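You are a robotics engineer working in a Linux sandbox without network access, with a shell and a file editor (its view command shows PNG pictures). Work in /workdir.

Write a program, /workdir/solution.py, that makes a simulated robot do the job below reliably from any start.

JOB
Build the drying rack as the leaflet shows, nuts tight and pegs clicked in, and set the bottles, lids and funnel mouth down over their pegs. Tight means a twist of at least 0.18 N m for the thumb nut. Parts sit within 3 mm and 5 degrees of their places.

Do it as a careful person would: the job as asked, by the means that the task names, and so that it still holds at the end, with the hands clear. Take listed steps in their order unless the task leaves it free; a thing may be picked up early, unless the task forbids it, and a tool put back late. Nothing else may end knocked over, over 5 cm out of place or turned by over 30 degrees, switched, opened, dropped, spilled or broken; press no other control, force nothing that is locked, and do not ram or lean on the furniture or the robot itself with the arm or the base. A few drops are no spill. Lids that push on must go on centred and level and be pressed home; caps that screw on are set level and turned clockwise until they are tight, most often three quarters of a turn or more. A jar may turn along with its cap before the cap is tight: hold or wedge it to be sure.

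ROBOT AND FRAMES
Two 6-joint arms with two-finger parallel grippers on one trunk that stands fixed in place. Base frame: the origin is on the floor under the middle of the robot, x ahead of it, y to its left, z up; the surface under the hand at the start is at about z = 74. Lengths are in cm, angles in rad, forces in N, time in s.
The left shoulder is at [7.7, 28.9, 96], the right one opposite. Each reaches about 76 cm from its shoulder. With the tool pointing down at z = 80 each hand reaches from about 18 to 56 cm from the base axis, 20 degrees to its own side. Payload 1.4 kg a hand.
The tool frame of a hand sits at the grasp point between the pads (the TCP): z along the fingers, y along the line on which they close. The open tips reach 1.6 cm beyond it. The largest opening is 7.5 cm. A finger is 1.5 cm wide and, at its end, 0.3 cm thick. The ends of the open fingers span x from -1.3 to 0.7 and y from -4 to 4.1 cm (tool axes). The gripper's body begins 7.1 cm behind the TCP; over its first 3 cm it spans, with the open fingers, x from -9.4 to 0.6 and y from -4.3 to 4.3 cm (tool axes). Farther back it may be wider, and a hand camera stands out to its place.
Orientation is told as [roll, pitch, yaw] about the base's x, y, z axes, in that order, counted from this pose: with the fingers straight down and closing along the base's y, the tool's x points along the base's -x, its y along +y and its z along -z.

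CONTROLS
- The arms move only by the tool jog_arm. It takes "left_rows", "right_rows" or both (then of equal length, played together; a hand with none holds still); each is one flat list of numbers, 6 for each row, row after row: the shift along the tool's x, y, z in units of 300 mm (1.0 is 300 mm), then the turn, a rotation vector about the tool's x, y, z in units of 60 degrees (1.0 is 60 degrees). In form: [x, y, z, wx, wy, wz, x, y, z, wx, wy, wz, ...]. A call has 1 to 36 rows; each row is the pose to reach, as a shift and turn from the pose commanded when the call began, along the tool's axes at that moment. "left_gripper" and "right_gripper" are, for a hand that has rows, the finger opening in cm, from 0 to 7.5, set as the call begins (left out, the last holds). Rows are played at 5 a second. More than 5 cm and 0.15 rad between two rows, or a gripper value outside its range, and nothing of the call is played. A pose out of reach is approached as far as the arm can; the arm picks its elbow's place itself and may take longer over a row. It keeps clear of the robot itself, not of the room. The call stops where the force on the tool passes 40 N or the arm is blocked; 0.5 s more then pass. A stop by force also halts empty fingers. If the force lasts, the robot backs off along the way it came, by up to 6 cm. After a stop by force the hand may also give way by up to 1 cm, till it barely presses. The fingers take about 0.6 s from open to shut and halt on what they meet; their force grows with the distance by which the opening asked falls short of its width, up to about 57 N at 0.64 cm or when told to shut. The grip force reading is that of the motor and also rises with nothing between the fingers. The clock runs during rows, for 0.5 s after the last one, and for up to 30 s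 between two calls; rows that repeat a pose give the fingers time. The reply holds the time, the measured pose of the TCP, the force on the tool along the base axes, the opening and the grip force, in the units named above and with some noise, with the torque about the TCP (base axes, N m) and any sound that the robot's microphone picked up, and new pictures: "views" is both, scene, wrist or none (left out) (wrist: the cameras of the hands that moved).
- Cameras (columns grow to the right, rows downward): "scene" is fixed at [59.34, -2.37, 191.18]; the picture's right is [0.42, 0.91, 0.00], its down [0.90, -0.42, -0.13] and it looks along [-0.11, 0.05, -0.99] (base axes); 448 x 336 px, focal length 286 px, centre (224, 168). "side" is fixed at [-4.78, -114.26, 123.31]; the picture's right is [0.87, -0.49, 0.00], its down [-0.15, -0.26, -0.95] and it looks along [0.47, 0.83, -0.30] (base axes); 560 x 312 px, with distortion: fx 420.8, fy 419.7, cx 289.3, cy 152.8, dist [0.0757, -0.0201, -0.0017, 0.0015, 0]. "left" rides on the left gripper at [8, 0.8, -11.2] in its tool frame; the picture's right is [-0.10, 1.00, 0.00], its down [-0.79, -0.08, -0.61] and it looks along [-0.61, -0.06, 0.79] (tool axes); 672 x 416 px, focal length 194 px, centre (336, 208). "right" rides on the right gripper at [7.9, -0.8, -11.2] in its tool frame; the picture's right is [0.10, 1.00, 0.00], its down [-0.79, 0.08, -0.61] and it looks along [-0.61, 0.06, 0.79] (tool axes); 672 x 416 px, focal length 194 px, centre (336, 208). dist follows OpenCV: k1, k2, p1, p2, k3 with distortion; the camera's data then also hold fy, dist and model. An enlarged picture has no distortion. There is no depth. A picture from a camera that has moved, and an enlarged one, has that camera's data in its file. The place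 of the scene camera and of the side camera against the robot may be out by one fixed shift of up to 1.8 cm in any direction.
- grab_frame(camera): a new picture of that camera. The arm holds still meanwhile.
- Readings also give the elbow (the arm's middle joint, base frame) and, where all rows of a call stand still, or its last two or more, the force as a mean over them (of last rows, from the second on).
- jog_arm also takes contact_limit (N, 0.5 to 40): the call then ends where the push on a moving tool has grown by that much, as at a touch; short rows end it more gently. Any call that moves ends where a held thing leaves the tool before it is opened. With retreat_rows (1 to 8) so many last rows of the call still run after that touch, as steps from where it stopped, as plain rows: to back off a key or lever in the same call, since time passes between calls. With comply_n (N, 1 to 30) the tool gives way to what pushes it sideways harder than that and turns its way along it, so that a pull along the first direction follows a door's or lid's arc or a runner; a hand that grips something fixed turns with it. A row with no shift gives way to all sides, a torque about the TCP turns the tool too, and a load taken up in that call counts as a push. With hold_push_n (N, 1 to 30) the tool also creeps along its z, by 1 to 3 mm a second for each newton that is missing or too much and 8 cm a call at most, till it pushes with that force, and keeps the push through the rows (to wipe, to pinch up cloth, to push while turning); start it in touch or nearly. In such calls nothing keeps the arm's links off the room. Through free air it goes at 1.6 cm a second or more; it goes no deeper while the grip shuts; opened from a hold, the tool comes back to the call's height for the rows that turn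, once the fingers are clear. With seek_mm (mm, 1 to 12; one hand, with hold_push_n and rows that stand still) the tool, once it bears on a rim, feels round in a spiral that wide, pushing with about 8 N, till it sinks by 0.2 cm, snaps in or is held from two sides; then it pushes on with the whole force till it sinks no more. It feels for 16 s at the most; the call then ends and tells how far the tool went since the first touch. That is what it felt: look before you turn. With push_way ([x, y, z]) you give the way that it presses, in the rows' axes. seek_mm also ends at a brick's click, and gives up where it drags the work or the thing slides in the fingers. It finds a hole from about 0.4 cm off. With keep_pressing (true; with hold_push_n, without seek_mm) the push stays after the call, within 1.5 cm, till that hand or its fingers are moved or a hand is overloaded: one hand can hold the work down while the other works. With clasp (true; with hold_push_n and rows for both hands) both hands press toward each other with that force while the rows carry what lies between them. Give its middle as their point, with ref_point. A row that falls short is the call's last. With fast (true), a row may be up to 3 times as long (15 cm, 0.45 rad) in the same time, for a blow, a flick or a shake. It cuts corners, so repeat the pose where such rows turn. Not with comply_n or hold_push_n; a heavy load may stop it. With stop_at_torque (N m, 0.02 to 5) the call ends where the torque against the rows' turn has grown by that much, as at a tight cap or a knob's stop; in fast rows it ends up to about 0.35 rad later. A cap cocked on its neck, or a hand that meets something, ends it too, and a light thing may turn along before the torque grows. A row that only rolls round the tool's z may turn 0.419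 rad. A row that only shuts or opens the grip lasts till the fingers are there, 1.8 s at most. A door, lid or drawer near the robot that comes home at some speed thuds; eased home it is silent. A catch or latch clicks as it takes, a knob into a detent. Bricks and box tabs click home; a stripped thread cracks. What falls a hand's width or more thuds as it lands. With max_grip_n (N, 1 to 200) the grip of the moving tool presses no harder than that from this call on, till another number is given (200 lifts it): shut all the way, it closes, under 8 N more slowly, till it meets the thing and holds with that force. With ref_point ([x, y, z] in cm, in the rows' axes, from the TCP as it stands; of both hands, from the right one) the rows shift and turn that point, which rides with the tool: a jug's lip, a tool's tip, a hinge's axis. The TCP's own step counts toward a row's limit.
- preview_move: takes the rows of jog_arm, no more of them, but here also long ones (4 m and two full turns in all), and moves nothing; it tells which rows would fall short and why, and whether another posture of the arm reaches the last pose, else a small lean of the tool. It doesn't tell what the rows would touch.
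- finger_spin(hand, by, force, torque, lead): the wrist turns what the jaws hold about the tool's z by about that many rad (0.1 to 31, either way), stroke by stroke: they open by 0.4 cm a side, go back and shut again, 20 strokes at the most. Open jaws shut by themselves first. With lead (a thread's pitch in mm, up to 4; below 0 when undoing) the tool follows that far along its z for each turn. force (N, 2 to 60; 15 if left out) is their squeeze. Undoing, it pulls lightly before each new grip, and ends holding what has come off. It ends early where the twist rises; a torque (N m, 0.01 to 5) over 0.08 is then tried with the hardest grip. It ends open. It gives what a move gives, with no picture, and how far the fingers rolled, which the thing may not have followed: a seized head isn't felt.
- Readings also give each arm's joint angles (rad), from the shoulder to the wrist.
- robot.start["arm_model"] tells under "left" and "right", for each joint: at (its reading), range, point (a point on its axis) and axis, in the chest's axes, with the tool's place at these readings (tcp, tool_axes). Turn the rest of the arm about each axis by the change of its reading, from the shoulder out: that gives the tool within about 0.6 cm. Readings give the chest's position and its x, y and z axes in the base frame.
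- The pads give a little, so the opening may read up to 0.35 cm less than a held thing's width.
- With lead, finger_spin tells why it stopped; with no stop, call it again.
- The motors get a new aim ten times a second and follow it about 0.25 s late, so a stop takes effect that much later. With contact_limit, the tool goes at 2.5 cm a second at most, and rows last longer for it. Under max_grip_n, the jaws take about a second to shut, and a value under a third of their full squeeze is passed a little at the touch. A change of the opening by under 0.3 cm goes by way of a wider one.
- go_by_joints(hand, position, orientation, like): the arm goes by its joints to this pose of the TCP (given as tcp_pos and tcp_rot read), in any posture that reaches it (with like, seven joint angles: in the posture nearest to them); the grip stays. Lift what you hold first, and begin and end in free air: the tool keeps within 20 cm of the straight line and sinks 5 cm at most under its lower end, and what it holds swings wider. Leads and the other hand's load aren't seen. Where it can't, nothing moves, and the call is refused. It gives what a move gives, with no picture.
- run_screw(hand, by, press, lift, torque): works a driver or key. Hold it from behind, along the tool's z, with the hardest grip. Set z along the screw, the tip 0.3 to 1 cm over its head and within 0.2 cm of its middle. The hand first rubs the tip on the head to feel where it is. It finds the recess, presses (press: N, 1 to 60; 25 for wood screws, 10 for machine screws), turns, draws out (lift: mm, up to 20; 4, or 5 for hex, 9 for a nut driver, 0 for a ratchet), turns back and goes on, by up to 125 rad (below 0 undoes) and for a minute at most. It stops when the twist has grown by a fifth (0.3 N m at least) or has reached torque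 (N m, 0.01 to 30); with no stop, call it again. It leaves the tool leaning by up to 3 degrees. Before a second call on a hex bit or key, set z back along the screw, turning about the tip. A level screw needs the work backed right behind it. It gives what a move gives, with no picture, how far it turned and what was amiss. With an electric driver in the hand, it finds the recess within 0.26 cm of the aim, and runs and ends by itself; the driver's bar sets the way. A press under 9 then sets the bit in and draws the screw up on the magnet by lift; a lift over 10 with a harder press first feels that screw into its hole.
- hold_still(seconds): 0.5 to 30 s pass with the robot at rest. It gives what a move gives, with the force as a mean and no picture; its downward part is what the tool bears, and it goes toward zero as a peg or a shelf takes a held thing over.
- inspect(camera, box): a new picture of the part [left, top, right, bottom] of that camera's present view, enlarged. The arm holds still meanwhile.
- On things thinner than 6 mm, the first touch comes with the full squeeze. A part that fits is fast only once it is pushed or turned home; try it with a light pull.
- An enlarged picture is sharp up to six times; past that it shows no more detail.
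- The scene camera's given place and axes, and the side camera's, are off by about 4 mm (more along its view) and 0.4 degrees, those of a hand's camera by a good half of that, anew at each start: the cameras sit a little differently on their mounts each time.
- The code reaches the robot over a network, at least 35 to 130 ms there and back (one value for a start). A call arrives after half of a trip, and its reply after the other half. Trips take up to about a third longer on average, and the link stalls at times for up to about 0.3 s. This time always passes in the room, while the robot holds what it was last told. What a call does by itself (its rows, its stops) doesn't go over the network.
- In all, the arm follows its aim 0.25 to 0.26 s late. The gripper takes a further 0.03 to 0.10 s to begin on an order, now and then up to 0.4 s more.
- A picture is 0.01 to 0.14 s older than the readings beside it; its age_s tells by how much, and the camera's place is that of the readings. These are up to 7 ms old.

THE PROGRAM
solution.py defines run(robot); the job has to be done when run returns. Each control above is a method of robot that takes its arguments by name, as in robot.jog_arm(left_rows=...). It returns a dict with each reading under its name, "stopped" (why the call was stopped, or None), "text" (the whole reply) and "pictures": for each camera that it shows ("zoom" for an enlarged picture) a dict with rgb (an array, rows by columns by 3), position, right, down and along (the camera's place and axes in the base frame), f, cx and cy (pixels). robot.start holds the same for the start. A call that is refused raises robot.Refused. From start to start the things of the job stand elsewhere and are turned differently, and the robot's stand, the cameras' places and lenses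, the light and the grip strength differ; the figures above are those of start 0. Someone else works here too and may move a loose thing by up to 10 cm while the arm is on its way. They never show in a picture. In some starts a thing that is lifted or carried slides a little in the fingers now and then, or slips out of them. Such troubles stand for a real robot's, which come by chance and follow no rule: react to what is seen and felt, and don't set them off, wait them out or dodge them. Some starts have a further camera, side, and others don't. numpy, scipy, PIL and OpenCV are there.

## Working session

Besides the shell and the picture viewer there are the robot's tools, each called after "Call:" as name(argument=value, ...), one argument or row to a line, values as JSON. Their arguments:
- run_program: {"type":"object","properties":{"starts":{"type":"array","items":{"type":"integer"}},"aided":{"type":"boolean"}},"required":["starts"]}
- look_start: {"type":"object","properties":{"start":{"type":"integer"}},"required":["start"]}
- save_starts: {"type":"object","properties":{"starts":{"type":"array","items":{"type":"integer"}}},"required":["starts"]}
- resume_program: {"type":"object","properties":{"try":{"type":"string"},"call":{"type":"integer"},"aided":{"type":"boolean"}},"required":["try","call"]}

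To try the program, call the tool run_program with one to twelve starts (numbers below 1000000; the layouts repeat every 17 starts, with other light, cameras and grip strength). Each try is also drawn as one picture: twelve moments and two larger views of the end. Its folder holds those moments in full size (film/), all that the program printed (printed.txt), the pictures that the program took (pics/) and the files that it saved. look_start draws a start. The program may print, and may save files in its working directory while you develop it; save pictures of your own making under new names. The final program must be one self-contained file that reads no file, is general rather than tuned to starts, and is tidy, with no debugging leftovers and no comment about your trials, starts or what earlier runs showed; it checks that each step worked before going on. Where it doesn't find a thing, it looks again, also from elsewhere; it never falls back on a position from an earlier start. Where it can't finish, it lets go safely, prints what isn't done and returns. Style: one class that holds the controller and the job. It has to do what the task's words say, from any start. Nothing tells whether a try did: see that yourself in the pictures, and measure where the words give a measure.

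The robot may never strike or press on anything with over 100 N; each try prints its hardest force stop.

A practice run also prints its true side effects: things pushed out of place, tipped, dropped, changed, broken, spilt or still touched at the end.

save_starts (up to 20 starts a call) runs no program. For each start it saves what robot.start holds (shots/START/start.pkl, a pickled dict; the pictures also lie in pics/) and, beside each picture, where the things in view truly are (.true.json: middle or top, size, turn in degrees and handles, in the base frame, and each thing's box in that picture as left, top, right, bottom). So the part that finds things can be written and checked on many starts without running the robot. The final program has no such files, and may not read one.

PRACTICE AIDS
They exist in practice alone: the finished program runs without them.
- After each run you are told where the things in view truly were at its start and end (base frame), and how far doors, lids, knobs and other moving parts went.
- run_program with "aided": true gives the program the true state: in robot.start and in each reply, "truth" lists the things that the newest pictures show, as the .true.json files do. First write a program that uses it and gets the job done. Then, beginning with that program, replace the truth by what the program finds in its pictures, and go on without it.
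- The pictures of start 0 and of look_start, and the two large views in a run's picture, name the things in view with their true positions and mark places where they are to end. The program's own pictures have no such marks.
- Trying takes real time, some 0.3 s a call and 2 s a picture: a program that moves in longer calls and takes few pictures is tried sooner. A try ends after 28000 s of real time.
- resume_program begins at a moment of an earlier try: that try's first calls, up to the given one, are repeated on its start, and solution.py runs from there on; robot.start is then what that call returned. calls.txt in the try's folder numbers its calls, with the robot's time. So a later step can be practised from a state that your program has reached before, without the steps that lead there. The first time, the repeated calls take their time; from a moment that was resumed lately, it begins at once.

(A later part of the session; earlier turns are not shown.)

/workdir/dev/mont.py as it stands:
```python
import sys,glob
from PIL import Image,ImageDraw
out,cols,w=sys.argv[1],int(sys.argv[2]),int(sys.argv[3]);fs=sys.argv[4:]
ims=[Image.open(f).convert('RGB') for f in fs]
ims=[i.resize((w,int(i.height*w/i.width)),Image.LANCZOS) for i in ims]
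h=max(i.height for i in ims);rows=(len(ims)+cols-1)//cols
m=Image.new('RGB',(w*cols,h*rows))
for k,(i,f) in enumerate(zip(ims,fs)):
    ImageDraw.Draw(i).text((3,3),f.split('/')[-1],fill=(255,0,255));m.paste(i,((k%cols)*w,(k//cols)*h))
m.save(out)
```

```bash
cd /workdir; cat src/45_calib.py src/50_find.py src/55_survey.py
```

```text
    # ------------------------------------------------------------------ landmarks and calibration

    def top_view(self, view, height):
        """A picture laid flat on the grid at this height, and where it shows anything."""
        lens = np.array([[view.focal, 0, view.centre[0] - 0.5], [0, view.focal, view.centre[1] - 0.5], [0, 0, 1]])
        cells = np.c_[[0, CELL, 0], [CELL, 0, 0], np.r_[GRID[0, 0], height] - view.eye[:3, 3]]
        colours = cv2.warpPerspective(cv2.GaussianBlur(view.rgb, (0, 0), 0.7), lens @ view.eye[:3, :3].T @ cells,
                                      GRID.shape[1::-1], None, cv2.INTER_LINEAR | cv2.WARP_INVERSE_MAP, cv2.BORDER_REPLICATE)
        coarse = GRID[2::4, 2::4]
        points = np.dstack([coarse, np.full(coarse.shape[:2], height + 1)]).reshape(-1, 3)
        shown = (~self.covered(view, points) & (self.project(view, points)[1] < (60 if view.arm else 200)))
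        shown = cv2.erode(shown.reshape(coarse.shape[:2]).astype(np.uint8), np.ones((2, 2), np.uint8))
        return colours.astype(np.float32), np.kron(shown, np.ones((4, 4), np.float32))

    def find_landmark(self, kind, views):
        """Searches the pictures of one camera pose for the pan, the deck or the block."""
        form, thing, best = SHAPES[kind], Record(kind=kind, pose=None), None
        colours, shown = self.top_view(views[0], TABLE + 2)
        tint = cv2.resize(np.log(colours + 12) @ form.tint.astype(np.float32), None, None, 0.5, 0.5, cv2.INTER_AREA)
        shown, half = shown[::2, ::2], form.corners[:, :2].max(0)
        offsets = np.stack(np.meshgrid(*[np.arange(-42, 43) * 2 * CELL] * 2, indexing="ij"), -1)
        yaws, merits = np.arange(-90, 90, 7.5) * DEG, []
        for yaw in yaws:
            beyond = (np.abs(offsets @ turn(yaw * UP)[:2, :2]) - half).max(-1)
            zones = [(beyond < 0) & (beyond > -2.5), (beyond > 0.5) & (beyond < 2.5)]
            inner, outer = (cv2.filter2D(tint, -1, (zone / zone.sum()).astype(np.float32)) for zone in zones)
            merits.append((inner - outer) * shown)
        for row, column in peaks(np.max(merits, 0), 8, 4, 0.1):
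            yaw = yaws[np.argmax([merit[row, column] for merit in merits])]
            for flip in (0, np.pi) if len(form.holes) else (0,):
                guess = level(*GRID[2 * row, 2 * column], LANDMARK_HEIGHTS[kind], yaw + flip)
                fit = self.locate(thing, guess, spread(0.7, 0.01, 0.2, 0.07), views[:1], 5)
                fit = self.locate(thing, fit.pose, spread(0.3, 0.01, 0.3, 0.01), views)
                if fit.points > 60 and fit.score > 0.45 and (best is None or fit.score > best.score):
                    best = fit
        if best is not None:
            thing.pose = level(*best.pose[:2, 3], LANDMARK_HEIGHTS[kind], yaw_of(best.pose))
            return thing
        return None

    def sight_fingertips(self, arm, views):
        """Finds how a hand's camera sits on its mount, from pictures that show the open fingers."""
        things, self.things = self.things, []
        views = [Record(**{**vars(view), "eye": arm.camera, "hands": []}) for view in views]
        fit = self.locate(Record(kind="fingertips"), np.eye(4), swung(spread(0.2, 0.004), arm.camera, np.eye(4)), views, 5, 0.015)
        self.log("fingertips", fit.score, fit.points, difference(fit.pose, np.eye(4)) * [1, 1, 1, 57, 57, 57])
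        self.things = things
        if self.merit(fit) > 0.35:
            arm.camera = invert(fit.pose) @ arm.camera

    def sight_landmarks(self, views, shift, spin):
        """Where the landmarks appear from one camera pose, which is in doubt by a shift and a spin."""
        sightings, eye = [], views[0].eye
        for thing in self.things:
            if thing.kind in LANDMARK_HEIGHTS:
                fit = self.locate(thing, thing.pose, swung(spread(shift, spin), eye, thing.pose), views[:1], 6)
                fit = self.locate(thing, fit.pose, swung(spread(0.15, 0.003), eye, thing.pose), views)
                if fit.points > 50 and fit.score > 0.5:
                    doubt = np.linalg.inv(fit.told / 4 + 1e-4 * np.eye(6))
                    doubt += swung(spread(0.03, 0.12 * DEG if views[0].arm else 0), eye, thing.pose)
                    sightings.append(Record(view=views[0], thing=thing, seen=invert(eye) @ fit.pose,
                                            weight=np.linalg.inv(np.linalg.cholesky(doubt))))
        return sightings

    def calibrate(self, sightings):
        """Fits the joints' offsets, the cameras' mounts and the landmarks' poses to the sightings."""
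        marks = [thing for thing in self.things if thing.kind in LANDMARK_HEIGHTS]
        poses, arms = [mark.pose for mark in marks], list(self.arms.values())
        of_arm = np.r_[np.array([0.6, 0.6, 1.3, 2.0, 2.0, 2.3]) * DEG, 1.2, 0.4, 0.5, 0.3 * DEG, 0.35 * DEG, 1e-5,
                       [0.04] * 3, [0.25 * DEG] * 3]
        spreads = np.r_[[0.9] * 3, [0.35 * DEG] * 3, of_arm, of_arm, np.tile([3, 3, 0.02, 0.001, 0.001, 0.1], len(marks))]
        groups = [(arm, [one for one in sightings if one.view.arm is arm]) for arm in [None] + arms]

        def misfit(values):
            blocks = (values * spreads).reshape(-1, 6)
            self.scene_error = blocks[0]
            for arm, block in zip(arms, (blocks[1:4], blocks[4:7])):
                arm.offsets, arm.base, arm.mount = block
            for mark, pose, step in zip(marks, poses, blocks[7:]):
                mark.pose = nudged(pose, step)
            misses = [values]
            for arm, group in groups:
                if group:
                    eyes = self.eye(Record(arm=arm, joints=np.array([one.view.joints for one in group])) if arm else group[0].view)
                    steps = difference(eyes @ [one.seen for one in group], np.array([one.thing.pose for one in group]))
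                    steps = np.einsum("nij,nj->ni", [one.weight for one in group], steps)
                    misses.append((steps / (1 + (steps ** 2).sum(1, keepdims=True) / 30) ** 0.35).ravel())
            return np.concatenate(misses)

        known = np.concatenate([self.scene_error] + [np.r_[arm.offsets, arm.base, arm.mount] for arm in arms]
                               + [np.zeros(6 * len(marks))])
        return misfit(least_squares(misfit, known / spreads, method="lm", xtol=1e-4, ftol=1e-4).x)

    # ------------------------------------------------------------------ finding the loose parts

    def overview(self, views):
        """The mean over pictures, on the grid, of the colours' logarithms and of pale fine detail."""
        logs, detail, count = np.zeros(GRID.shape[:2] + (3,), np.float32), 0.0, 0.0
        for view in views:
            colours, shown = self.top_view(view, TABLE + 1.3)
            flat = cv2.log(colours + 12)
            red, green, blue = cv2.split(flat)
            pale = (np.maximum(np.abs(red - green), np.abs(blue - green)) < 0.25) & (green > 4.1)
            corners = np.sqrt(np.maximum(cv2.cornerMinEigenVal(green, 7, 3), 0))
            detail = detail + shown * corners / (corners + 0.03) * cv2.blur(pale.astype(np.float32), (5, 5))
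            logs, count = logs + flat * shown[..., None], count + shown
        logs = (logs + 0.01 * np.median(logs[count > 0] / count[count > 0, None], axis=0)) / (count[..., None] + 0.01)
        return logs.astype(np.float32), detail / (count + 0.4), count

    def seeds(self, kind, overview):
        """The places that look most like a part of this kind, best first."""
        logs, detail, count = overview
        form = SHAPES[kind]
        if form.tint.any():
            tint = logs @ form.tint.astype(np.float32)
            reach = int(max(form.radius, form.length / 2) / CELL + 5)
            around = cv2.morphologyEx(cv2.blur(tint, (3, 3)), cv2.MORPH_OPEN, np.ones((2 * reach + 1,) * 2, np.uint8))
            evidence = cv2.GaussianBlur(tint - around, (0, 0), 0.6 * max(form.radius, form.length / 3) / CELL) * (count > 0)
        else:
            evidence = cv2.GaussianBlur(detail, (0, 0), 2.0)
        return [GRID[row, column] for row, column in peaks(evidence, 5, 60, 0.25)]

    def taken(self, points, but=None, margin=0.0):
        """Which points lie in a known thing."""
        return self.clearance(np.atleast_2d(points), self.obstacles(but)) < margin

    @staticmethod
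    def attitudes(kind, place):
        """The ways in which a part may rest with its bulge over a place, the usual ones first."""
        form, bulge = SHAPES[kind], BULGES[kind]
        axes = np.roll(circle(12), 6, 0) @ turn(-15 * DEG * UP).T
        lying = [(along(np.r_[place, TABLE + 0.4 + form.radius] - bulge * axis, axis), spread(0.6, 0.17, 0.4)) for axis in axes]
        upright = [(level(*place, TABLE + 0.3), spread(0.6, 0.07, 0.3, 1e-3))]
        upturned = [(along(np.r_[place, TABLE + 0.3 + form.length], -UP), spread(0.6, 0.07, 0.3, 1e-3))]
        return [lying[:1], upright + upturned + lying[1:]] if kind == "bottle" else [upright, lying + upturned]

    def best_views(self, views, point, count):
        """The pictures that show a point sharpest, one from each camera pose."""
        chosen, points = {}, point + 1.2 * circle(6) + 1.2 * UP
        for view in sorted(views, key=lambda view: np.linalg.norm(view.eye[:3, 3] - point) / view.focal):
            place = view.eye[:3, 3].round().tobytes()
            if place not in chosen and len(chosen) < count and self.covered(view, points).mean() < 0.4:
                chosen[place] = view
        return list(chosen.values())

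    def try_part(self, thing, guesses, views):
        """The best fit of a part from several guesses with their doubts."""
        if len(guesses) > 2:
            first = [self.locate(thing, pose, doubt, views[:3], 2, 0.07) for pose, doubt in guesses]
            guesses = [(first[index].pose, guesses[index][1]) for index in np.argsort([-self.merit(fit) for fit in first])[:3]]
        return max((self.locate(thing, pose, doubt, views, 4, 0.07) for pose, doubt in guesses), key=self.merit)

    @staticmethod
    def merit(fit):
        return fit.score * fit.points / (fit.points + 25)

    def find_parts(self, kind, count, views, overview, near=None):
        """Adds up to count parts of a kind to the known things, and gives them."""
        places = [place for place in self.seeds(kind, overview) if near is None or np.linalg.norm(place - near) < 16]
        found, doubtful, looked = [], [], {}
        for stage in (0, 1):
            for index, place in enumerate(places[:24]):
                point = np.r_[place, TABLE + 1.3]
                if len(found) == count or self.taken(point, margin=0.2):
                    continue
                thing = Record(kind=kind, pose=None, state="loose")
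                shown = self.best_views(views, point, 5)
                fit = self.try_part(thing, self.attitudes(kind, place)[stage], shown)
                self.log(kind, stage, index, place, fit.pose[:3, 3], fit.pose[:3, 2], len(shown), fit.points, round(self.merit(fit), 2))
                if self.merit(fit) > SURE[kind]:
                    thing.pose = fit.pose
                    found.append(thing)
                    self.things.append(thing)
        return found

    def obstacles(self, but=None):
        return [(piece, thing.pose) for thing in self.things if thing is not but and thing.pose is not None
                for piece in SHAPES[thing.kind].pieces]

    @staticmethod
    def clearance(points, obstacles, far=3.0):
        """About how far each point keeps from the obstacles, up to far."""
        flat = points.reshape(-1, 3)
        least, low, high = np.full(len(flat), far), flat.min(0), flat.max(0)
        for piece, pose in obstacles:
            middle, reach = pose[:3, :3] @ piece.middle + pose[:3, 3], piece.radius + far
            if (middle > low - reach).all() and (middle < high + reach).all():
                near = np.flatnonzero(((flat - middle) ** 2).sum(1) < reach ** 2)
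                local = (flat[near] - pose[:3, 3]) @ pose[:3, :3]
                least[near] = np.minimum(least[near], (local @ piece.planes[:, :3].T + piece.planes[:, 3]).max(1))
        return least.reshape(points.shape[:-1])

    # ------------------------------------------------------------------ looking the table over

    def scene_pictures(self, middle):
        """Enlarged pictures of the scene camera that cover the table round a point."""
        corners = np.array(list(itertools.product((-15, 15), (-15, 15), (0,))))
        return [self.look(None, middle + [x, y, 0] + corners) for x, y in itertools.product((-12, 14), (-42, -14, 14, 42))]

    def hand_pictures(self, arm):
        """A wide picture of a hand's camera, and two enlarged ones of the half that the hand leaves free."""
        return [self.look(arm)] + [self.look(arm, box=[left, 20, left + 336, 228]) for left in (15, 321)]

    def tour(self, arm):
        """The pictures that a hand takes at its stations."""
        side, groups = SIDE[arm.name], []
        for ahead, beside, height, yaw, tilt in STATIONS:
            place = [max(self.pan.pose[0, 3] + ahead, 26), self.pan.pose[1, 3] + side * beside, height]
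            tools = frame(place, turn(side * yaw * DEG * UP) @ turn(np.arange(tilt, 50, 5)[:, None] * [0, -DEG, 0]) @ FINGERS_DOWN)
            joints, room = self.inverse(arm.name, tools)
            if (room > 0.08).any():
                self.follow(arm, [joints[room > 0.08][0]], grip=7.5, rest=4)
                groups.append(self.hand_pictures(arm))
        self.park(arm)
        return groups

    def find_leaflet(self, views, overview):
        """The leaflet, known by the plan that is printed on it. It stands somewhere behind the pan."""
        plan, fits = Record(kind="plan", pose=None), []
        green = cv2.GaussianBlur(overview[0] @ SHAPES["deck"].tint.astype(np.float32), (0, 0), 10)
        behind = GRID - self.pan.pose[:2, 3]
        for row, column in peaks(green * (behind[..., 0] > 12) * (np.abs(behind[..., 1]) < 30), 16, 3, 0.1):
            place = np.r_[GRID[row, column], TABLE]
            shown = self.best_views(views, place + [-1, 0, 4], 5)
            fits += [self.locate(plan, level(*(place + [back, 10.2, 0])), spread(1.8, 1e-3, 1e-3, 0.12), shown, 6, 0.1)
                     for back in (-3, -7)]
        fit = max(fits, key=self.merit, default=None)
        self.log("leaflet", [round(self.merit(one), 2) for one in fits], fit and fit.pose[:3, 3] - self.pan.pose[:3, 3])
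        if fit is not None and self.merit(fit) > 0.4:
            self.things.append(Record(kind="leaflet", state="fixed", pose=fit.pose))
        else:
            self.things.append(Record(kind="leaflet", state="fixed", pose=level(*(self.pan.pose[:3, 3] + [16, 0, 0]))))

    def survey(self):
        """Calibrates the arms and the cameras, and finds everything on the table."""
        for arm in self.arms.values():
            self.follow(arm, [PARKED * [SIDE[arm.name], 1, 1, 1, 1, 1]], grip=0.3)
        scene = [self.look()]
        self.pan = self.find_landmark("pan", scene)
        if self.pan is None:
            raise Failed("the pan was not found")
        self.pan.state = "placed"
        self.things.append(self.pan)
        groups = [scene + self.scene_pictures(self.pan.pose[:3, 3])]
        for arm in self.arms.values():
            groups += self.tour(arm)
        views = sum(groups, [])
        for arm in self.arms.values():
            self.sight_fingertips(arm, [view for view in views if view.arm is arm])
        for view in views:
            view.eye = self.eye(view)
        for kind, offset in (("deck", [0, 4.8, 0]), ("block", [-2.7, 0, 0])):
            thing = next(filter(None, (self.find_landmark(kind, group) for group in groups)), None)
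            if thing is not None:
                thing.state, thing.tray = "loose", offset
                self.things.append(thing)
        for shift, spin in ((1.0, 2.5 * DEG), (0.3, 0.4 * DEG)):
            sightings = [one for group in groups for one in self.sight_landmarks(
                group[:1] if shift == 1 and group[0].arm else group, *((shift, spin) if group[0].arm else (0.3, 0.003)))]
            misses = self.calibrate(sightings)
            self.log("calibrated", len(sightings), np.sqrt((misses ** 2).mean()), [np.degrees(arm.offsets) for arm in self.arms.values()])
            for view in views:
                view.eye = self.eye(view)
        for thing in [thing for thing in self.things if hasattr(thing, "tray")]:
            self.things.append(Record(kind="tray", state="fixed", pose=level(*carry(thing.pose, thing.tray)[:2], TABLE, yaw_of(thing.pose))))
        overview = self.overview([view for group in groups for view in group[1:]])
        self.find_leaflet(views, overview)
        self.views = views
        for kind, count in COUNTS.items():
            self.find_parts(kind, count, views, overview)
```

```bash
cd /workdir; cat src/60_plan.py src/70_hand.py src/80_job.py src/99_run.py
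```

```text
    # ------------------------------------------------------------------ planning

    def relief(self, but=None):
        """The height of everything known on the grid, widened by several margins."""
        heights = np.full(GRID.shape[:2], TABLE, np.float32)
        for piece, pose in self.obstacles(but):
            corners = (carry(pose, piece.corners)[:, :2] - GRID[0, 0]) / CELL
            (a, b), (c, d) = np.maximum(corners.min(0), 0).astype(int), np.maximum(corners.max(0) + 2, 1).astype(int)
            normals = piece.planes[:, :3] @ pose[:3, :3].T
            slants = np.where(np.abs(normals[:, 2]) < 1e-6, 1e-6, normals[:, 2])
            levels = (normals @ pose[:3, 3] - piece.planes[:, 3] + 0.02 - GRID[a:c, b:d] @ normals[:, :2].T) / slants
            top, bottom = np.where(slants > 0, levels, 999).min(-1), np.where(slants < 0, levels, 0).max(-1)
            heights[a:c, b:d] = np.maximum(heights[a:c, b:d], np.where(top > bottom, top - 0.02, 0))
        return {margin: cv2.dilate(heights, cv2.getStructuringElement(cv2.MORPH_ELLIPSE, (2 * round(margin / CELL) + 1,) * 2))
                for margin in (0, 0.25, 0.5, 1.0, 2.0)}

    @staticmethod
    def headroom(poses, points, relief, margins):
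        """How far the points of each pose keep above the relief, for each margin."""
        spots = carry(poses, points)
        rows, columns = (np.clip((spots[..., k] - GRID[0, 0, k]) / CELL + 0.5, 0, GRID.shape[k] - 1).astype(int) for k in (0, 1))
        return [(spots[..., 2] - relief[margin][rows, columns]).min(-1) for margin in margins]

    @staticmethod
    def both_fingers(points, gap):
        return np.vstack([(points + [0, gap / 2, 0]) * [1, side, 1] for side in (1, -1)])

    def grasps(self, kind):
        """The tool's poses in a part's frame from which it can be pinched, their widths and their drawbacks."""
        if kind not in self.grasp_sets:
            tools, widths, costs = [], [], []
            pieces = [(piece, np.eye(4)) for piece in SHAPES[kind].pieces]
            for low, high, radius in BANDS[kind]:
                heights = np.linspace(low + 0.35, high - 0.25, 2 + int((high - low) / 1.3))
                for height, depth, tilt in itertools.product(heights, (0.1, 0.65, 1.05), np.arange(-75, 76, 7.5) * DEG):
                    rotation = turn([0, -tilt, 0]) @ FINGERS_DOWN
                    tool = frame(height * UP - rotation @ [-0.05, 0, depth] + (TAB if kind == "deck" else 0), rotation)
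                    line = (np.linspace(low - height, high - height, 60)[:, None] * rotation[2] + [-0.05, 0, depth])
                    on_pad = (line[:, 0] < 0.6) & (line[:, 2] < 1.6) & (line[:, 2] > -1) & (line[:, 0] > line[:, 2] * 0.5 - 1.4)
                    fingers = carry(tool, self.both_fingers(np.vstack([TIP_POINTS, ROOT_POINTS]), 2 * radius + 0.2))
                    if self.clearance(fingers, pieces).min() > 0 and self.clearance(carry(tool, BODY_POINTS), pieces).min() > 0.8:
                        contact = on_pad.mean() * (high - low)
                        tools.append(tool), widths.append(2 * radius)
                        costs.append(1.5 * max(0, 1.4 - contact) + 0.6 * (tilt - 0.3) ** 2 + 0.3 * depth
                                     + 0.12 * abs(height - BULGES.get(kind, 1.0)))
            self.grasp_sets[kind] = Record(tools=np.array(tools), widths=np.array(widths), costs=np.array(costs))
        return self.grasp_sets[kind]

    def strain(self, arm, tools, widths, relief, play):
        """How awkward and how tight each pose is for the hand, open by play beyond these widths."""
        costs = np.full(len(tools), np.inf)
        picked = np.flatnonzero((np.abs(tools[:, 2, 1]) < 0.3) & (tools[:, 2, 2] < -0.2))
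        picked = picked[self.inverse(arm.name, tools[picked])[1] > -0.12]
        if not len(picked):
            return costs
        joints, room = self.joints_for(arm, tools[picked])
        room = np.minimum(room, self.joints_for(arm, raised(tools[picked], 5))[1] + 0.02)
        costs[picked] = np.where(room > 0.04, 4 * np.maximum(0.25 - room, 0) + 0.15 * joints[:, 5] ** 2 + 0.4 * joints[:, 4] ** 2
                                 + 1.5 * np.abs(tools[picked, 2, 1]), np.inf)
        for width in np.unique(widths):
            picked = np.flatnonzero(np.isfinite(costs) & (widths == width))
            tips = np.vstack([self.both_fingers(TIP_POINTS, width + extra) for extra in (0, play)])
            least, near, far = self.headroom(tools[picked], tips, relief, (0.25, 0.5, 1.0))
            costs[picked] += np.where(least > 0.1, 3 * np.maximum(0.4 - least, 0) + 0.7 * (near < 0.05) + 0.4 * (far < 0.05), np.inf)
            picked = picked[np.isfinite(costs[picked])]
            least, = self.headroom(tools[picked], self.both_fingers(ROOT_POINTS, width + play), relief, (0.5,))
            near, far = self.headroom(tools[picked], BODY_POINTS, relief, (1.0, 2.0))
            costs[picked] += np.where((least > 0.3) & (near > 0.5), 0.6 * (far < 1.2), np.inf)
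        return costs

    def stances(self, arm, kind, pose, relief, play, grasps=None, count=24):
        """For each grasp, the best pose of the tool on a part that lies at pose, and its strain."""
        grasps = grasps or self.grasps(kind)
        if kind != "deck":
            pose = along(pose[:3, 3], pose[:3, 2])
        spins = frame(rotation=turn(np.arange(1 if kind == "deck" else count)[:, None] * 2 * np.pi / count * UP))
        tools = pose @ spins @ grasps.tools[:, None]
        costs = self.strain(arm, tools.reshape(-1, 4, 4), np.repeat(grasps.widths, len(spins)), relief, play).reshape(tools.shape[:2])
        return Record(arm=arm, costs=costs.min(1), tools=tools[np.arange(len(tools)), costs.argmin(1)], play=play, pose=pose)

    def resting_places(self, thing, relief):
        """Free places where a part may be put down on its way."""
        form, places = SHAPES[thing.kind], []
        for x, y in itertools.product((-13, -19, 12), (0, -12, 12, 26, -26)):
            spot = self.pan.pose[:3, 3] + [x, y, 0]
            floor = -self.headroom(frame(spot * [1, 1, 0]), np.zeros((1, 3)), relief, (0,))[0]
            if "peg" in thing.kind:
                poses = [along(spot * [1, 1, 0] + (floor + form.radius) * UP - BULGES[thing.kind] * axis, axis) for axis in circle(8)]
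            else:
                poses = [level(spot[0], spot[1], floor)]
            places += [pose for pose in poses if floor < TABLE + 0.7
                       and self.headroom(pose, form.corners * [1, 1, 1], relief, (2.0,))[0] > -0.05]
        return places

    def plan(self, thing, goal):
        """The next move of a part toward its goal: the stance to take it with, and where to put it."""
        relief, grasps = self.relief(thing), self.grasps(thing.kind)
        starts = [self.stances(arm, thing.kind, thing.pose, relief, play) for arm in self.arms.values() for play in (2.2, 1.0)]
        ends = [self.stances(arm, thing.kind, goal, relief, 1.0) for arm in self.arms.values()]

        def best(firsts, seconds):
            pairs = [(first, first.costs + second.costs + grasps.costs + (first.play < 2) * 1.0)
                     for first in firsts for second in seconds if first.arm is second.arm]
            first, costs = min(pairs, key=lambda pair: pair[1].min())
            index = costs.argmin()
            return Record(cost=costs[index], arm=first.arm, tool=first.tools[index], width=grasps.widths[index], play=first.play,
                          place=seconds[0].pose, grasp=grasps.tools[index])

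        move = best(starts, ends)
        move.direct = True
        if move.cost > 4.5 and thing.kind != "deck":
            for place in self.resting_places(thing, relief):
                stops = [self.stances(arm, thing.kind, place, relief, 2.2) for arm in self.arms.values()]
                detour, onward = best(starts, stops), best(stops, ends)
                detour.cost, detour.direct, detour.onward = detour.cost + onward.cost + 1.0, False, onward
                move = min(move, detour, key=lambda choice: choice.cost)
        return move

    # ------------------------------------------------------------------ taking and putting

    def carried_points(self, arm):
        """Points on a hand and on what it holds, in the tool's frame."""
        points = [BODY_POINTS, self.both_fingers(np.vstack([TIP_POINTS[::3], ROOT_POINTS]), max(arm.gap, 4))]
        if arm.held is not None:
            points += [carry(arm.held.grip, skin(piece, 2.0)) for piece in SHAPES[arm.held.kind].pieces]
        return np.vstack(points)

    def travel(self, arm, goal, grip=None):
        """Goes up, across over everything and down to a pose of the tool."""
        relief, points = self.relief(arm.held), self.carried_points(arm)
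        start, ways = self.tool(arm), []
        lifts = np.arange(0, 25, 1.5)
        rises, falls = ([joints[:max(1, np.argmin(np.r_[room, -1] > 0.02))]][0] for joints, room
                        in (self.joints_for(arm, frame(lifts[:, None] * UP) @ pose) for pose in (start, goal)))
        for lift, fold in itertools.product((0, 2, 4, 6, 9, 12, 16), (0.0, 0.5, 1.0)):
            top = max(start[2, 3], goal[2, 3]) if lift else -np.inf
            up, down = (joints[:1 + int(np.clip((top - pose[2, 3]) / 1.5 + lift - 1.5, 0, 99))] for joints, pose in ((rises, start), (falls, goal)))
            shares = np.linspace(0, 1, 17)[1:-1, None]
            across = up[-1] + shares * (down[-1] - up[-1])
            across[:, 1:4] += fold * np.sin(np.pi * shares) * (PARKED - across)[:, 1:4]
            spare = self.headroom(self.tool(arm, across), points, relief, (2.0,))[0].min()
            ways.append((min(spare, 2.0), -len(ways), np.vstack([up[1:], across, down[::-1]])))
            if spare >= 2.0:
                break
        spare, _, path = max(ways, key=lambda way: way[:2])
        self.log("travel", arm.name, len(ways), round(spare, 1))
        if not self.follow(arm, path, grip=grip, rest=4):
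            self.log("travel stopped", self.reply["text"][:300])
            return False
        return True

    def park(self, arm):
        joints = PARKED * [SIDE[arm.name], 1, 1, 1, 1, 1]
        if np.abs(arm.joints - joints).max() > 0.1:
            self.travel(arm, self.tool(arm, joints))

    def close_up(self, arm, thing, margin, more=()):
        """An enlarged picture of a thing, with a margin round it and more points in it."""
        points = np.vstack([carry(thing.pose, SHAPES[thing.kind].corners[::5])] + list(more))
        return self.look(arm, (points[:, None] + margin * np.vstack([np.eye(3), -np.eye(3)])).reshape(-1, 3))

    def examine(self, arm, thing, shift):
        """Measures a resting part from close by. Tells whether it is where it was thought to be."""
        view = self.close_up(arm, thing, 1.0 + 2 * shift)
        if thing.kind == "deck":
            fit = self.locate(thing, thing.pose, spread(shift, 0.005, 0.15, 0.02), [view], 5)
        else:
            fit = self.locate(thing, thing.pose, spread(shift, 0.07, 0.2), [view], 5, 0.015, 0.6)
            if fit.pose[2, 2] > np.cos(7 * DEG):
                middle = carry(fit.pose, BULGES[thing.kind] * UP)
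                floor = self.floor_under(thing, middle)
                guess = level(middle[0], middle[1], floor if abs(floor - fit.pose[2, 3]) < 0.45 else fit.pose[2, 3], yaw_of(fit.pose))
                upright = self.locate(thing, guess, spread(0.2, 0.004, 0.1), [view], 4, 0.015, 0.6)
                fit = upright if upright.score > fit.score - 0.05 else fit
        self.show(view, thing, fit, "examine")
        if self.merit(fit) < CLOSE[thing.kind]:
            return False
        thing.pose = fit.pose
        return True

    def floor_under(self, thing, point):
        return point[2] - self.headroom(frame(point), np.zeros((1, 3)), self.relief(thing), (0,))[0]

    def gauge(self, arm, view=None):
        """Measures how a part sits in the fingers. Tells whether it is there."""
        thing, tool = arm.held, self.tool(arm)
        thing.pose = tool @ thing.grip
        view = view or self.close_up(arm, thing, 1.2)
        axes = np.kron(np.eye(2), tool[:3, :3])
        for slip in (1, 4):
            doubt = np.diag(np.square([0.12 * slip, 0.08, 0.12 * slip, 0.02, 0.035 * slip, 0.02]))
            fit = self.locate(thing, thing.pose, swung(axes @ doubt @ axes.T, tool, thing.pose), [view], 5, 0.015, 0.6)
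            self.show(view, thing, fit, "gauge")
            if self.merit(fit) > CLOSE[thing.kind]:
                thing.pose, thing.grip = fit.pose, invert(tool) @ fit.pose
                return True
        return False

    def height_over(self, thing, tool):
        """How far the hand must rise from this pose for its fingertips to be above a thing."""
        top = carry(thing.pose, SHAPES[thing.kind].corners)[:, 2].max()
        return max(3.5, top + 1.5 - carry(tool, TIP_POINTS)[:, 2].min())

    def pick(self, thing, move):
        """Takes a part up. Tells whether the hand then holds it."""
        arm, before = move.arm, thing.pose
        self.park(next(other for other in self.arms.values() if other is not arm))

        def tool():
            return thing.pose @ self.aligned(thing, before) @ invert(before) @ move.tool

        self.travel(arm, raised(move.tool, self.height_over(thing, move.tool)), move.width + move.play)
        if not self.examine(arm, thing, 0.35):
            return False
        self.slide(arm, raised(tool(), self.height_over(thing, tool()) - 1.0))
        self.slide(arm, raised(tool(), 0.4))
        if not self.examine(arm, thing, 0.12):
            self.slide(arm, raised(tool(), self.height_over(thing, tool())))
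            return False
        self.settle(arm, tool())
        self.log("at grasp", difference(tool(), self.tool(arm)) * [1, 1, 1, 57, 57, 57])
        self.fingers(arm, move.width + 0.1)
        thing.grip = invert(self.tool(arm)) @ thing.pose
        self.fingers(arm, 0.0)
        arm.held = thing
        self.log("shut", arm.gap, move.width, self.reply[arm.name + "_grip_force"])
        self.slide(arm, raised(self.tool(arm), 4.0), 5.0)
        return abs(arm.gap - move.width) < 0.55 and self.gauge(arm)

    @staticmethod
    def aligned(thing, other):
        """The spin about a round part's axis that brings its frame nearest to another."""
        if thing.kind == "deck":
            return np.eye(4)
        between = thing.pose[:3, :3].T @ other[:3, :3]
        return level(0, 0, 0, np.arctan2(between[1, 0] - between[0, 1], between[0, 0] + between[1, 1]))

    def release(self, arm, play=1.0):
        """Opens the fingers and goes straight up till they are clear of the part."""
        thing, tool = arm.held, self.tool(arm)
        thing.pose = tool @ thing.grip
        self.fingers(arm, arm.gap + 0.3 + play)
        arm.held = None
        self.slide(arm, raised(tool, self.height_over(thing, tool)), 6.0)

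    def holding(self, arm, pose):
        """The tool's pose that puts the held part at pose."""
        return pose @ invert(arm.held.grip)


    def sight_rack(self, views):
        """Moves the rack and all that is on it to where a hand's camera sees it from its present posture."""
        deck = self.deck
        guess = level(*deck.pose[:2, 3], TABLE + DECK_HEIGHT, yaw_of(deck.pose))
        for shift, yaw in ((0.3, 0.01), (1.5, 0.08)):
            doubt = swung(spread(0.2, 0.01), views[0].eye, guess) + spread(shift, 0, 0, yaw)
            fit = self.locate(deck, guess, doubt, views, 5)
            self.show(views[-1], deck, fit, "rack")
            if self.merit(fit) > 0.35:
                step = fit.pose @ invert(deck.pose)
                for thing in self.things:
                    if thing.state == "placed":
                        thing.pose = step @ thing.pose
                return True
        return False

    def line_up(self, arm, place, heights):
        """Lowers the held part over a place in the deck's frame, measuring both at each height."""
        thing = arm.held
        for height in heights:
            self.slide(arm, self.holding(arm, raised(self.deck.pose @ place, height)), 6.0, rest=1)
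            thing.pose = self.tool(arm) @ thing.grip
            views = [self.look(arm), self.close_up(arm, thing, 1.5, [(self.deck.pose @ place)[:3, 3]])]
            if not (self.gauge(arm, views[1]) and self.sight_rack(views)):
                return False
            self.log("miss", height, difference(raised(self.deck.pose @ place, height), thing.pose) * [1, 1, 1, 57, 57, 57])
        return True

    def tap_in(self, arm, goal, entry, sunk, force=7.0):
        """Moves the held part round in widening circles on the rim of its place, tapping it down, till it sinks in."""
        thing, pose = arm.held, raised(goal, entry)
        ends = np.array(STUD_HOLES if thing.kind == "deck" else [(0, 0, 0)])
        for count, radius in enumerate((0.08, 0.18, 0.28, 0.2, 0.38, 0.48)):
            offsets = np.vstack([np.zeros((0 if count else 4, 3)), circle(12 if radius < 0.2 else 18) * radius])
            commands = self.joints_for(arm, self.holding(arm, frame(offsets) @ pose))[0] + arm.bias
            torques = self.torques(arm, commands[0], thing.grip[:3, 3])
            self.play(arm, commands + np.resize([-2.0, force], len(commands))[:, None] * torques / STIFFNESS)
            arm.lean = np.zeros(6)
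            thing.pose = self.tool(arm) @ thing.grip
            self.log("tapped", radius, difference(thing.pose, goal) * [1, 1, 1, 57, 57, 57])
            if (carry(thing.pose, ends) - carry(goal, ends))[:, 2].max() < sunk:
                return True
        return False

    # ------------------------------------------------------------------ the job

    def mount_deck(self):
        deck = self.deck = next(thing for thing in self.things if thing.kind == "deck")
        seat = raised(self.pan.pose, DECK_HEIGHT)
        if seat[0, 1] < 0:
            seat = seat @ level(0, 0, 0, np.pi)
        move = self.plan(deck, seat)
        arm = move.arm
        if not self.pick(deck, move):
            raise Failed("pick")
        self.travel(arm, self.holding(arm, raised(seat, 5.0)))
        self.gauge(arm)
        self.settle(arm, self.holding(arm, raised(seat, 2.9)))
        self.gauge(arm)
        view = self.look(arm)
        fit = self.locate(self.pan, self.pan.pose, swung(spread(0.2, 0.01), view.eye, self.pan.pose), [view], 5)
        self.show(view, self.pan, fit, "pan")
        view = self.look(None, carry(deck.pose, SHAPES["deck"].corners) * [1.02, 1.02, 1])
        for thing in (deck, self.pan):
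            self.show(view, thing, self.locate(thing, thing.pose, spread(0.3, 0.002, 0.05, 0.02), [view], 5), "scene")
        if not self.tap_in(arm, seat, 2.4, 1.95, 9.0):
            raise Failed("deck")
        for height in (1.2, 0.0):
            self.slide(arm, self.holding(arm, raised(seat, height)), 3.0, push=(deck.grip[:3, 3], 3, 3))
        self.release(arm)
        deck.pose, deck.state = seat, "placed"
        self.sight_rack([self.look(arm)])

def run(robot):
    DryingRack(robot).work()
```

```bash
cd /workdir; cat dev/plans.py dev/off.py dev/dbg.py dev/build.sh dev/last.sh; ls dev; ls -la /tmp/bash_jobs.$UID/*; ls runs | tail -40
```

```text
from off import *
import glob,json
def world(st):
    T={}
    for f in glob.glob(f'/workdir/shots/{st}/pics/*.true.json'):
        d=json.load(open(f));d=d if isinstance(d,list) else d.get('things',d)
        for t in d: T[(t['name'],tuple(t['centre']))]=t
    s=DryingRack(Fake(st));T=list(T.values());pan=[t for t in T if t['name']=='drip pan'][0];s.pan=Record(kind='pan',pose=tpose(pan),state='placed');s.things.append(s.pan)
    px,py=pan['centre'][:2];b=[t['centre'] for t in T if 'bottle' in t['name']];by=np.mean(b,0)[1]
    s.things+=[Record(kind='tray',pose=level(px-2.5,py+32.5,74),state='fixed'),Record(kind='tray',pose=level(b[0][0]+10.9,by,74),state='fixed'),Record(kind='block',pose=level(b[0][0]+13.5,by,75.95),state='fixed'),Record(kind='leaflet',pose=level(px+19,py,74),state='fixed')]
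    for t in T:
        if t is pan: continue
        k=KIND[t['name']];p=tpose(t)
        if 'peg' in k and t['size'][2]<2.9+(k=='long peg')*2:
            p=along(np.array(t['centre'])-SHAPES[k].length/2*np.array([np.cos(t['yaw']*DEG),np.sin(t['yaw']*DEG),0]),[np.cos(t['yaw']*DEG),np.sin(t['yaw']*DEG),0]);p[2,3]=max(p[2,3],74.95)
        s.things.append(Record(kind=k,pose=p,state='loose'))
    for a in s.arms.values(): a.base[4]=.8*DEG
    return s
def job(s,verbose=True):
    seat=raised(s.pan.pose,2.8);out=[]
    L=[('deck',(0,0,0))]+[('nut',h) for h in STUD_HOLES[::-1]]+[('long peg',np.array(h)-UP) for h in LONG_HOLES]+[('short peg',np.array(h)-UP) for h in SHORT_HOLES]+[('funnel',LONG_HOLES[3])]+[('bottle',h) for h in LONG_HOLES[:3]]+[('lid',h) for h in SHORT_HOLES[::-1]]
    for k,h in L:
        goal=seat@frame(h);txt=k[0]+k[-1]+':'
        for leg in range(5):
            C=[t for t in s.things if t.kind==k and t.state=='loose']
            if not C: s.things.append(Record(kind=k,pose=goal,state='placed'));txt='';break
            m=s.choose(C,goal)
            if m is None: txt+=f'INF{[t.pose[:2,3].round().tolist() for t in C]}';C[0].pose=goal;C[0].state='placed';break
            tilt=np.degrees(np.arccos(-m.grasp[2,2]));txt+=f'{m.arm.name[0].upper()}{tilt:.0f}({m.cost:.1f})'
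            if m.place is None: m.thing.pose=goal;m.thing.state='placed';break
            m.thing.pose=m.place;txt+='>' if m.place[2,2]>.9 else '~'
        out.append(txt)
    return ' '.join(out)
if __name__=='__main__':
  G={}
  for st in map(int,sys.argv[1:]):
    s=world(st);s.grasp_sets=G;t=time.process_time();print(st,job(s),f'{time.process_time()-t:.0f}s',flush=True)
  print({k:len(g.tools) for k,g in G.items()})
# offline helpers
import sys,importlib,pickle,time
sys.path.insert(0,'/workdir/dev')
import numpy as np,cv2
from sol import *
import sol,data
np.set_printoptions(precision=2,suppress=True,linewidth=200)
KIND={'drip pan':'pan','peg deck':'deck','wide-mouth bottle':'bottle','deep lid':'lid','small funnel':'funnel','thumb nut':'nut','long peg':'long peg','short peg':'short peg'}
class Fake:
    Refused=Exception
    def __init__(s,start): s.start=pickle.load(open(f'/workdir/shots/{start%17}/start.pkl','rb'))
def rack(start,run='008'):
    s=DryingRack(Fake(start));truth,d=data.load(start,run);views=[]
    for tag,cam,p,j in d:
        a=s.arms.get(cam)
        if a: a.joints,a.play,a.gap=j
        v=s.keep(p,a);v.tag=tag;v.cam=cam;views.append(v)
    return s,truth,views
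def tpose(t):
    k=KIND[t['name']];c=np.array(t['centre'],float)
    if k=='pan': return level(c[0],c[1],74,t['yaw']*DEG)
    if k=='deck': return level(c[0],c[1],c[2]-.4,t['yaw']*DEG)
    if k=='bottle': return along(c+[4.4,0,0],[-1,0,0])
    return level(c[0],c[1],c[2]-SHAPES[k].length/2)
def sig(*a): return np.diag(np.square(np.array(a,float))+1e-8)
def draw(s,view,items,scale=1,crop=None):
    im=view.rgb.copy()
    if scale!=1: im=cv2.resize(im,None,fx=scale,fy=scale,interpolation=cv2.INTER_CUBIC)
    allp=[]
    for th,pose in items:
        P=s.outline(SHAPES[th.kind],pose,view)[0];P=P[~s.covered(view,P,th)]
        for u in s.project(view,P)[0]:
            allp.append(u*scale);cv2.circle(im,tuple(np.rint((u*scale-.5)*16).astype(int)),12,(255,0,255),-1,cv2.LINE_AA,4)
    if crop and allp:
        c=(np.min(allp,0)+np.max(allp,0))/2;h=max(np.ptp(allp,axis=0).max()/2*1.25,20)
        im=cv2.resize(cv2.getRectSubPix(im,(int(2*h),int(2*h)),tuple(c)),(crop,crop),interpolation=cv2.INTER_AREA)
    return im
def stations(V): return [V[:9]]+[V[i:i+3] for i in range(9,len(V),3)]
def calib(s,V,log=False):
    St=stations(V)
    for k in LANDMARK_HEIGHTS:
        t=s.find_landmark(k,St[0])
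        if t: s.things.append(t)
        elif log: print('not found',k)
    for sh,sp in ((1,2.5*DEG),(.3,.4*DEG)):
        S=[]
        for st in St: S+=s.sight_landmarks(st,*((sh,sp) if st[0].arm else (.3,.003)))
        m=s.calibrate(S)
        for v in V: v.eye=s.eye(v)
    return S,m
def cal(st):
    s,truth,V=rack(st);s.scene_error,A,s.things=pickle.load(open(f'/workdir/dev/cal/{st}.pkl','rb'))
    for a,x in zip(s.arms.values(),A): a.offsets,a.base,a.mount=x
    for v in V: v.eye=s.eye(v)
    T={t['name']:t for t in truth};s.fix=s.things[0].pose@invert(tpose(T['drip pan']))
    return s,truth,V
ALL=(0,1,2,3,5,6,8,10,12,13,15,16)
def dbg(path):
    d=pickle.load(open('/workdir/runs/'+path+'.pkl','rb'));s=DryingRack(Fake(0))
    v=Record(**d['view']);v.rgb=cv2.imdecode(d['rgb'],1);v.arm=d['arm'] and s.arms[d['arm']]
    v.hands=list(zip([FINGER,FINGER,PALM,WRIST]*2,d['hands']))
    s.things=[Record(kind=k,pose=p) for k,p in d['things']];t=Record(kind=d['kind'],pose=d['guess']);s.things.append(t)
    return s,t,v,d
def state(path):
    s=DryingRack(Fake(0));s.__dict__.update(pickle.load(open('/workdir/runs/'+path,'rb')));return s
def survey(run):
    s=state(run+'/state_survey.pkl');s.arms,s.scene_error,s.things,V=pickle.load(open('/workdir/runs/'+run+'/survey.pkl','rb'))
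    s.pan=s.things[1]
    for v in V: v.rgb=cv2.imdecode(v.rgb,1)
    return s,V
DryingRack.log=lambda s,*a:None
DryingRack.show=lambda s,*a:None


import sys,pickle,time,traceback,os
np.set_printoptions(precision=2,suppress=True,linewidth=200)
class Counting:
    def __init__(s,r): s.r=r;s.n=0;s.start=r.start;s.Refused=r.Refused
    def __getattr__(s,k):
        f=getattr(s.r,k)
        def g(**a):
            s.n+=1;return f(**a)
        return g
class Dev(DryingRack):
    shown=0
    def log(s,*w):
        print(f"[{s.reply.get('time_s',0):.0f}s c{time.process_time():.0f} #{s.robot.n}]",*[round(float(x),3) if isinstance(x,(float,np.floating)) else x for x in w],file=s.out,flush=True)
    def show(s,view,thing,fit,tag):
        s.shown+=1;old=thing.pose
        s.log(f'  ({s.shown})',tag,thing.kind,'score',round(fit.score,2),fit.points,'moved',difference(fit.pose,old)*[1,1,1,57,57,57] if old is not None else '')
        im=view.rgb.copy();P=s.outline(SHAPES[thing.kind],fit.pose,view)[0];P=P[~s.covered(view,P,thing)]
        for u in s.project(view,P)[0]: cv2.circle(im,tuple(np.rint((u-.5)*16).astype(int)),14,(255,0,255),-1,cv2.LINE_AA,4)
        cv2.putText(im,f'{s.shown} {tag} {fit.score:.2f}',(4,18),0,.6,(255,255,0),2)
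        os.makedirs('dbg',exist_ok=True);cv2.imwrite(f'dbg/{s.shown:03d}.jpg',im[...,::-1])
        d=lambda x:{k:v for k,v in vars(x).items() if k not in('arm','rgb','hands')}
        pickle.dump(dict(view=d(view),rgb=cv2.imencode('.png',view.rgb)[1],hands=[p for _,p in view.hands],arm=view.arm and view.arm.name,kind=thing.kind,tag=tag,guess=old,pose=fit.pose,score=fit.score,things=[(t.kind,t.pose) for t in s.things if t is not thing]),open(f'dbg/{s.shown:03d}.pkl','wb'))
    def save(s,name):
        views=s.__dict__.pop('views',None)
        if views:
            for v in views: v.rgb=cv2.imencode('.png',v.rgb)[1]
            pickle.dump((s.arms,s.scene_error,s.things,views),open('survey.pkl','wb'))
        pickle.dump({k:v for k,v in vars(s).items() if k not in('robot','out','reply','grasp_sets')},open(f'state_{name}.pkl','wb'));s.log('SAVED',name,'call',s.robot.n)
def start(robot,state=None):
    robot=Counting(robot)
    if state:
        s=Dev.__new__(Dev);s.__dict__.update(pickle.load(open(state,'rb')));s.robot=robot;s.grasp_sets={};s.reply=robot.start
    else: s=Dev(robot)
    s.out=open('out.txt','w');return s
def run(robot):
    s=None
    try: s=begin(robot);steps(s)
    except Exception: traceback.print_exc(file=s.out if s else sys.stdout)
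    if s: s.log('END');s.out.close()
def begin(robot): return start(robot)
def resume(robot,*paths):
    # picks the saved state whose joints match the robot's
    def miss(p):
        A=pickle.load(open('/workdir/runs/'+p+'.pkl','rb'))['arms']
        return sum(np.linalg.norm(DryingRack.joint_frames(n,a.joints)[-1][:3,3]-robot.start.get(n+'_tcp_pos',0)) for n,a in A.items())
    return start(robot,'/workdir/runs/'+min(paths,key=miss)+'.pkl')
#!/bin/bash
# usage: build.sh [tail.py]  -> /workdir/solution.py ; always writes dev/sol.py (no tail)
cd /workdir; cat src/[0-9]*.py > dev/sol.py
if [ -n "$1" ]; then if [ "$1" = final ]; then cp dev/sol.py solution.py; else cat dev/sol.py "$@" > solution.py; fi; fi
python3 -m py_compile dev/sol.py
#!/bin/bash
cd /workdir; d=$(ls -d runs/* | tail -1); echo $d; cat $d/out.txt | cut -c1-${1:-220}; tail -1 $d/calls.txt
__pycache__
base0.py
build.sh
cal
cal1.py
cal2.py
cam.py
data.py
dbg.py
ed.py
fitshape.py
grid.py
k0.py
kin.py
last.sh
mont.py
obs1.pkl
off.py
plans.py
py
sol.py
stiff.py
t_a.py
t_b.py
t_data.py
total 28
drwx------ 2 agent agent 4096 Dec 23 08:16 .
drwx------ 3 agent agent 4096 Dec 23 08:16 ..
-rw-r--r-- 1 agent agent    5 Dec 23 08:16 pid
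-rw-r--r-- 1 agent agent    0 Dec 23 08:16 stderr
-rw-r--r-- 1 agent agent 9399 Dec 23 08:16 stdout
-rw-r--r-- 1 agent agent  312 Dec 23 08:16 waiter
008_start0
008_start1
008_start10
008_start12
008_start13
008_start15
008_start16
008_start2
008_start3
008_start5
008_start6
008_start8
009_start1
009_start13
009_start3
010_start13
011_start1
012_start13
013_start13
014_start13
015_start13
016_start3
017_start3
018_start3
019_start13
020_start13
021_start13
022_start13
023_start13
024_start13
025_start13
026_start1
026_start3
027_start13
027_start3
028_start13
029_start13
030_start13
031_start9
032_start7
```

```bash
cd /workdir; ls start0/pics; python3 dev/mont.py /tmp/m.png 2 700 start0/pics/000_scene.png start0/pics/000_side.png; cat dev/t_b.py; cat dev/ed.py; ls runs/029_start13 runs/029_start13/dbg | head -60
```

```text
000_left.json
000_left.png
000_right.json
000_right.png
000_scene.json
000_scene.png
000_side.json
000_side.png
D=[1,1,1,57,57,57]
def steps(s):
    s.survey();s.save('survey');L,R=s.arms.values()
    s.travel(R,frame([38,-16,108],turn(85*DEG*UP)@turn([0,-50*DEG,0])@FINGERS_DOWN),7.5)
    for yaw,g in ((0,7.5),(-90,7.5),(-90,1)):
        s.travel(L,frame([40,14,96],turn(yaw*DEG*UP)@FINGERS_DOWN),g)
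        v=s.look(R,carry(s.tool(L),list(itertools.product((-12,12),(-6,6),(-22,3)))));v.arm=None
        pickle.dump((v,s.tool(L),L.gap),open(f'hand{yaw}_{g}.pkl','wb'))
    s.park(R)
    for tilt in (55,62):
        T=lambda z:frame([65,50,z],turn(19*DEG*UP)@turn([0,-tilt*DEG,0])@FINGERS_DOWN)
        s.travel(L,T(83),2)
        for z in np.arange(81,74.4,-.5):
            s.slide(L,T(z),learn=0);m=difference(s.tool(L),T(z))
            s.log(tilt,z,m*D,L.force)
            if m[2]>.7: break
        s.slide(L,T(84))
def sub(f,*pairs):
    f='/workdir/'+f;s=open(f).read()
    for a,b in zip(pairs[::2],pairs[1::2]):
        assert a in s,(f,a)
        s=s.replace(a,b)
    open(f,'w').write(s)
runs/029_start13:
calls.txt
dbg
film
film.png
out.txt
pics
printed.txt
solution.py
state_l.pkl
state_peg.pkl
state_s.pkl

runs/029_start13/dbg:
010.jpg
010.pkl
011.jpg
011.pkl
012.jpg
012.pkl
013.jpg
013.pkl
014.jpg
014.pkl
015.jpg
015.pkl
016.jpg
016.pkl
017.jpg
017.pkl
018.jpg
018.pkl
019.jpg
019.pkl
020.jpg
020.pkl
021.jpg
021.pkl
022.jpg
022.pkl
023.jpg
023.pkl
024.jpg
024.pkl
025.jpg
025.pkl
026.jpg
026.pkl
027.jpg
027.pkl
028.jpg
028.pkl
029.jpg
029.pkl
```

View /tmp/m.png

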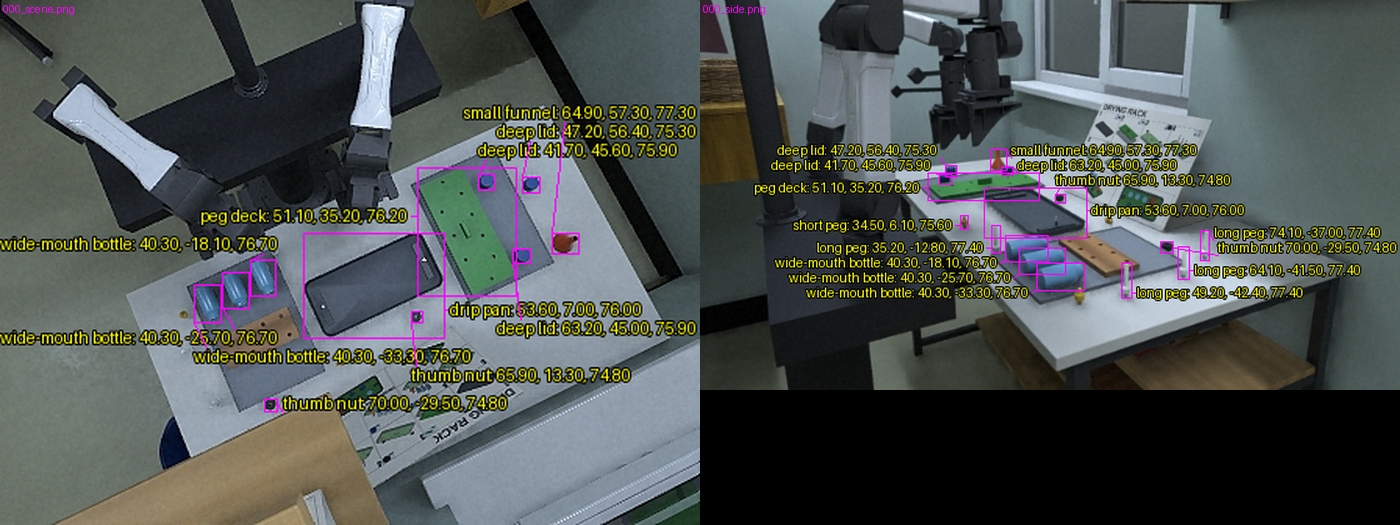

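```bash
cd /workdir; for r in 019_start13 029_start13; do echo "== $r"; sed -n '/^def resume/,$p' runs/$r/solution.py | tail -n +7; done; grep -l stop_at_torque runs/*/solution.py
```

```text
== 019_start13
== 029_start13
def begin(robot): return resume(robot,"027_start13/state_deck")
D=[1,1,1,57,57,57]
def steps(s):
    for kind,holes in (('long peg',LONG_HOLES[::-1]),('short peg',SHORT_HOLES[::-1])):
        place=frame(np.array(holes[0])-1.0*UP);goal=s.deck.pose@place
        t,m=min(((t,s.plan(t,goal)) for t in s.things if t.kind==kind),key=lambda p:p[1].cost+10*(not p[1].direct));a=m.arm
        s.log(kind,t.pose[:3,3],m.cost,a.name,m.direct,m.grasp[:3,2:].T)
        if not m.direct or not s.pick(t,m): s.log('no pick');return
        e=s.stances(a,kind,goal,s.relief(t),1.0,Record(tools=invert(t.grip)[None],widths=np.array([m.width])))
        s.log(e.costs);goal=e.tools[0]@t.grip;place=invert(s.deck.pose)@goal
        s.travel(a,s.holding(a,raised(goal,4.5)))
        s.line_up(a,place,(3,1.5));goal=s.deck.pose@place;s.save('peg')
        if not s.tap_in(a,goal,1.0,.7,6): return
        for F in (4,8,12,16,20,24,28):
            s.slide(a,s.holding(a,goal),2,push=(t.grip[:3,3],F,F),rest=1)
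            s.log(F,difference(s.tool(a)@t.grip,goal)*D,a.force,[l for l in s.heard.split('\n') if 'click' in l or 'ound' in l or 'stop' in l])
            if 'click' in s.heard: break
        s.slide(a,s.holding(a,goal),2,push=(t.grip[:3,3],0,0));s.gauge(a)
        s.release(a);t.pose=goal;t.state='placed';V=[s.look(a),s.close_up(a,t,2)];s.sight_rack(V)
        s.show(V[1],t,s.locate(t,t.pose,spread(.05,.02,.2),V[1:],5),'check');s.save(kind[0])
```

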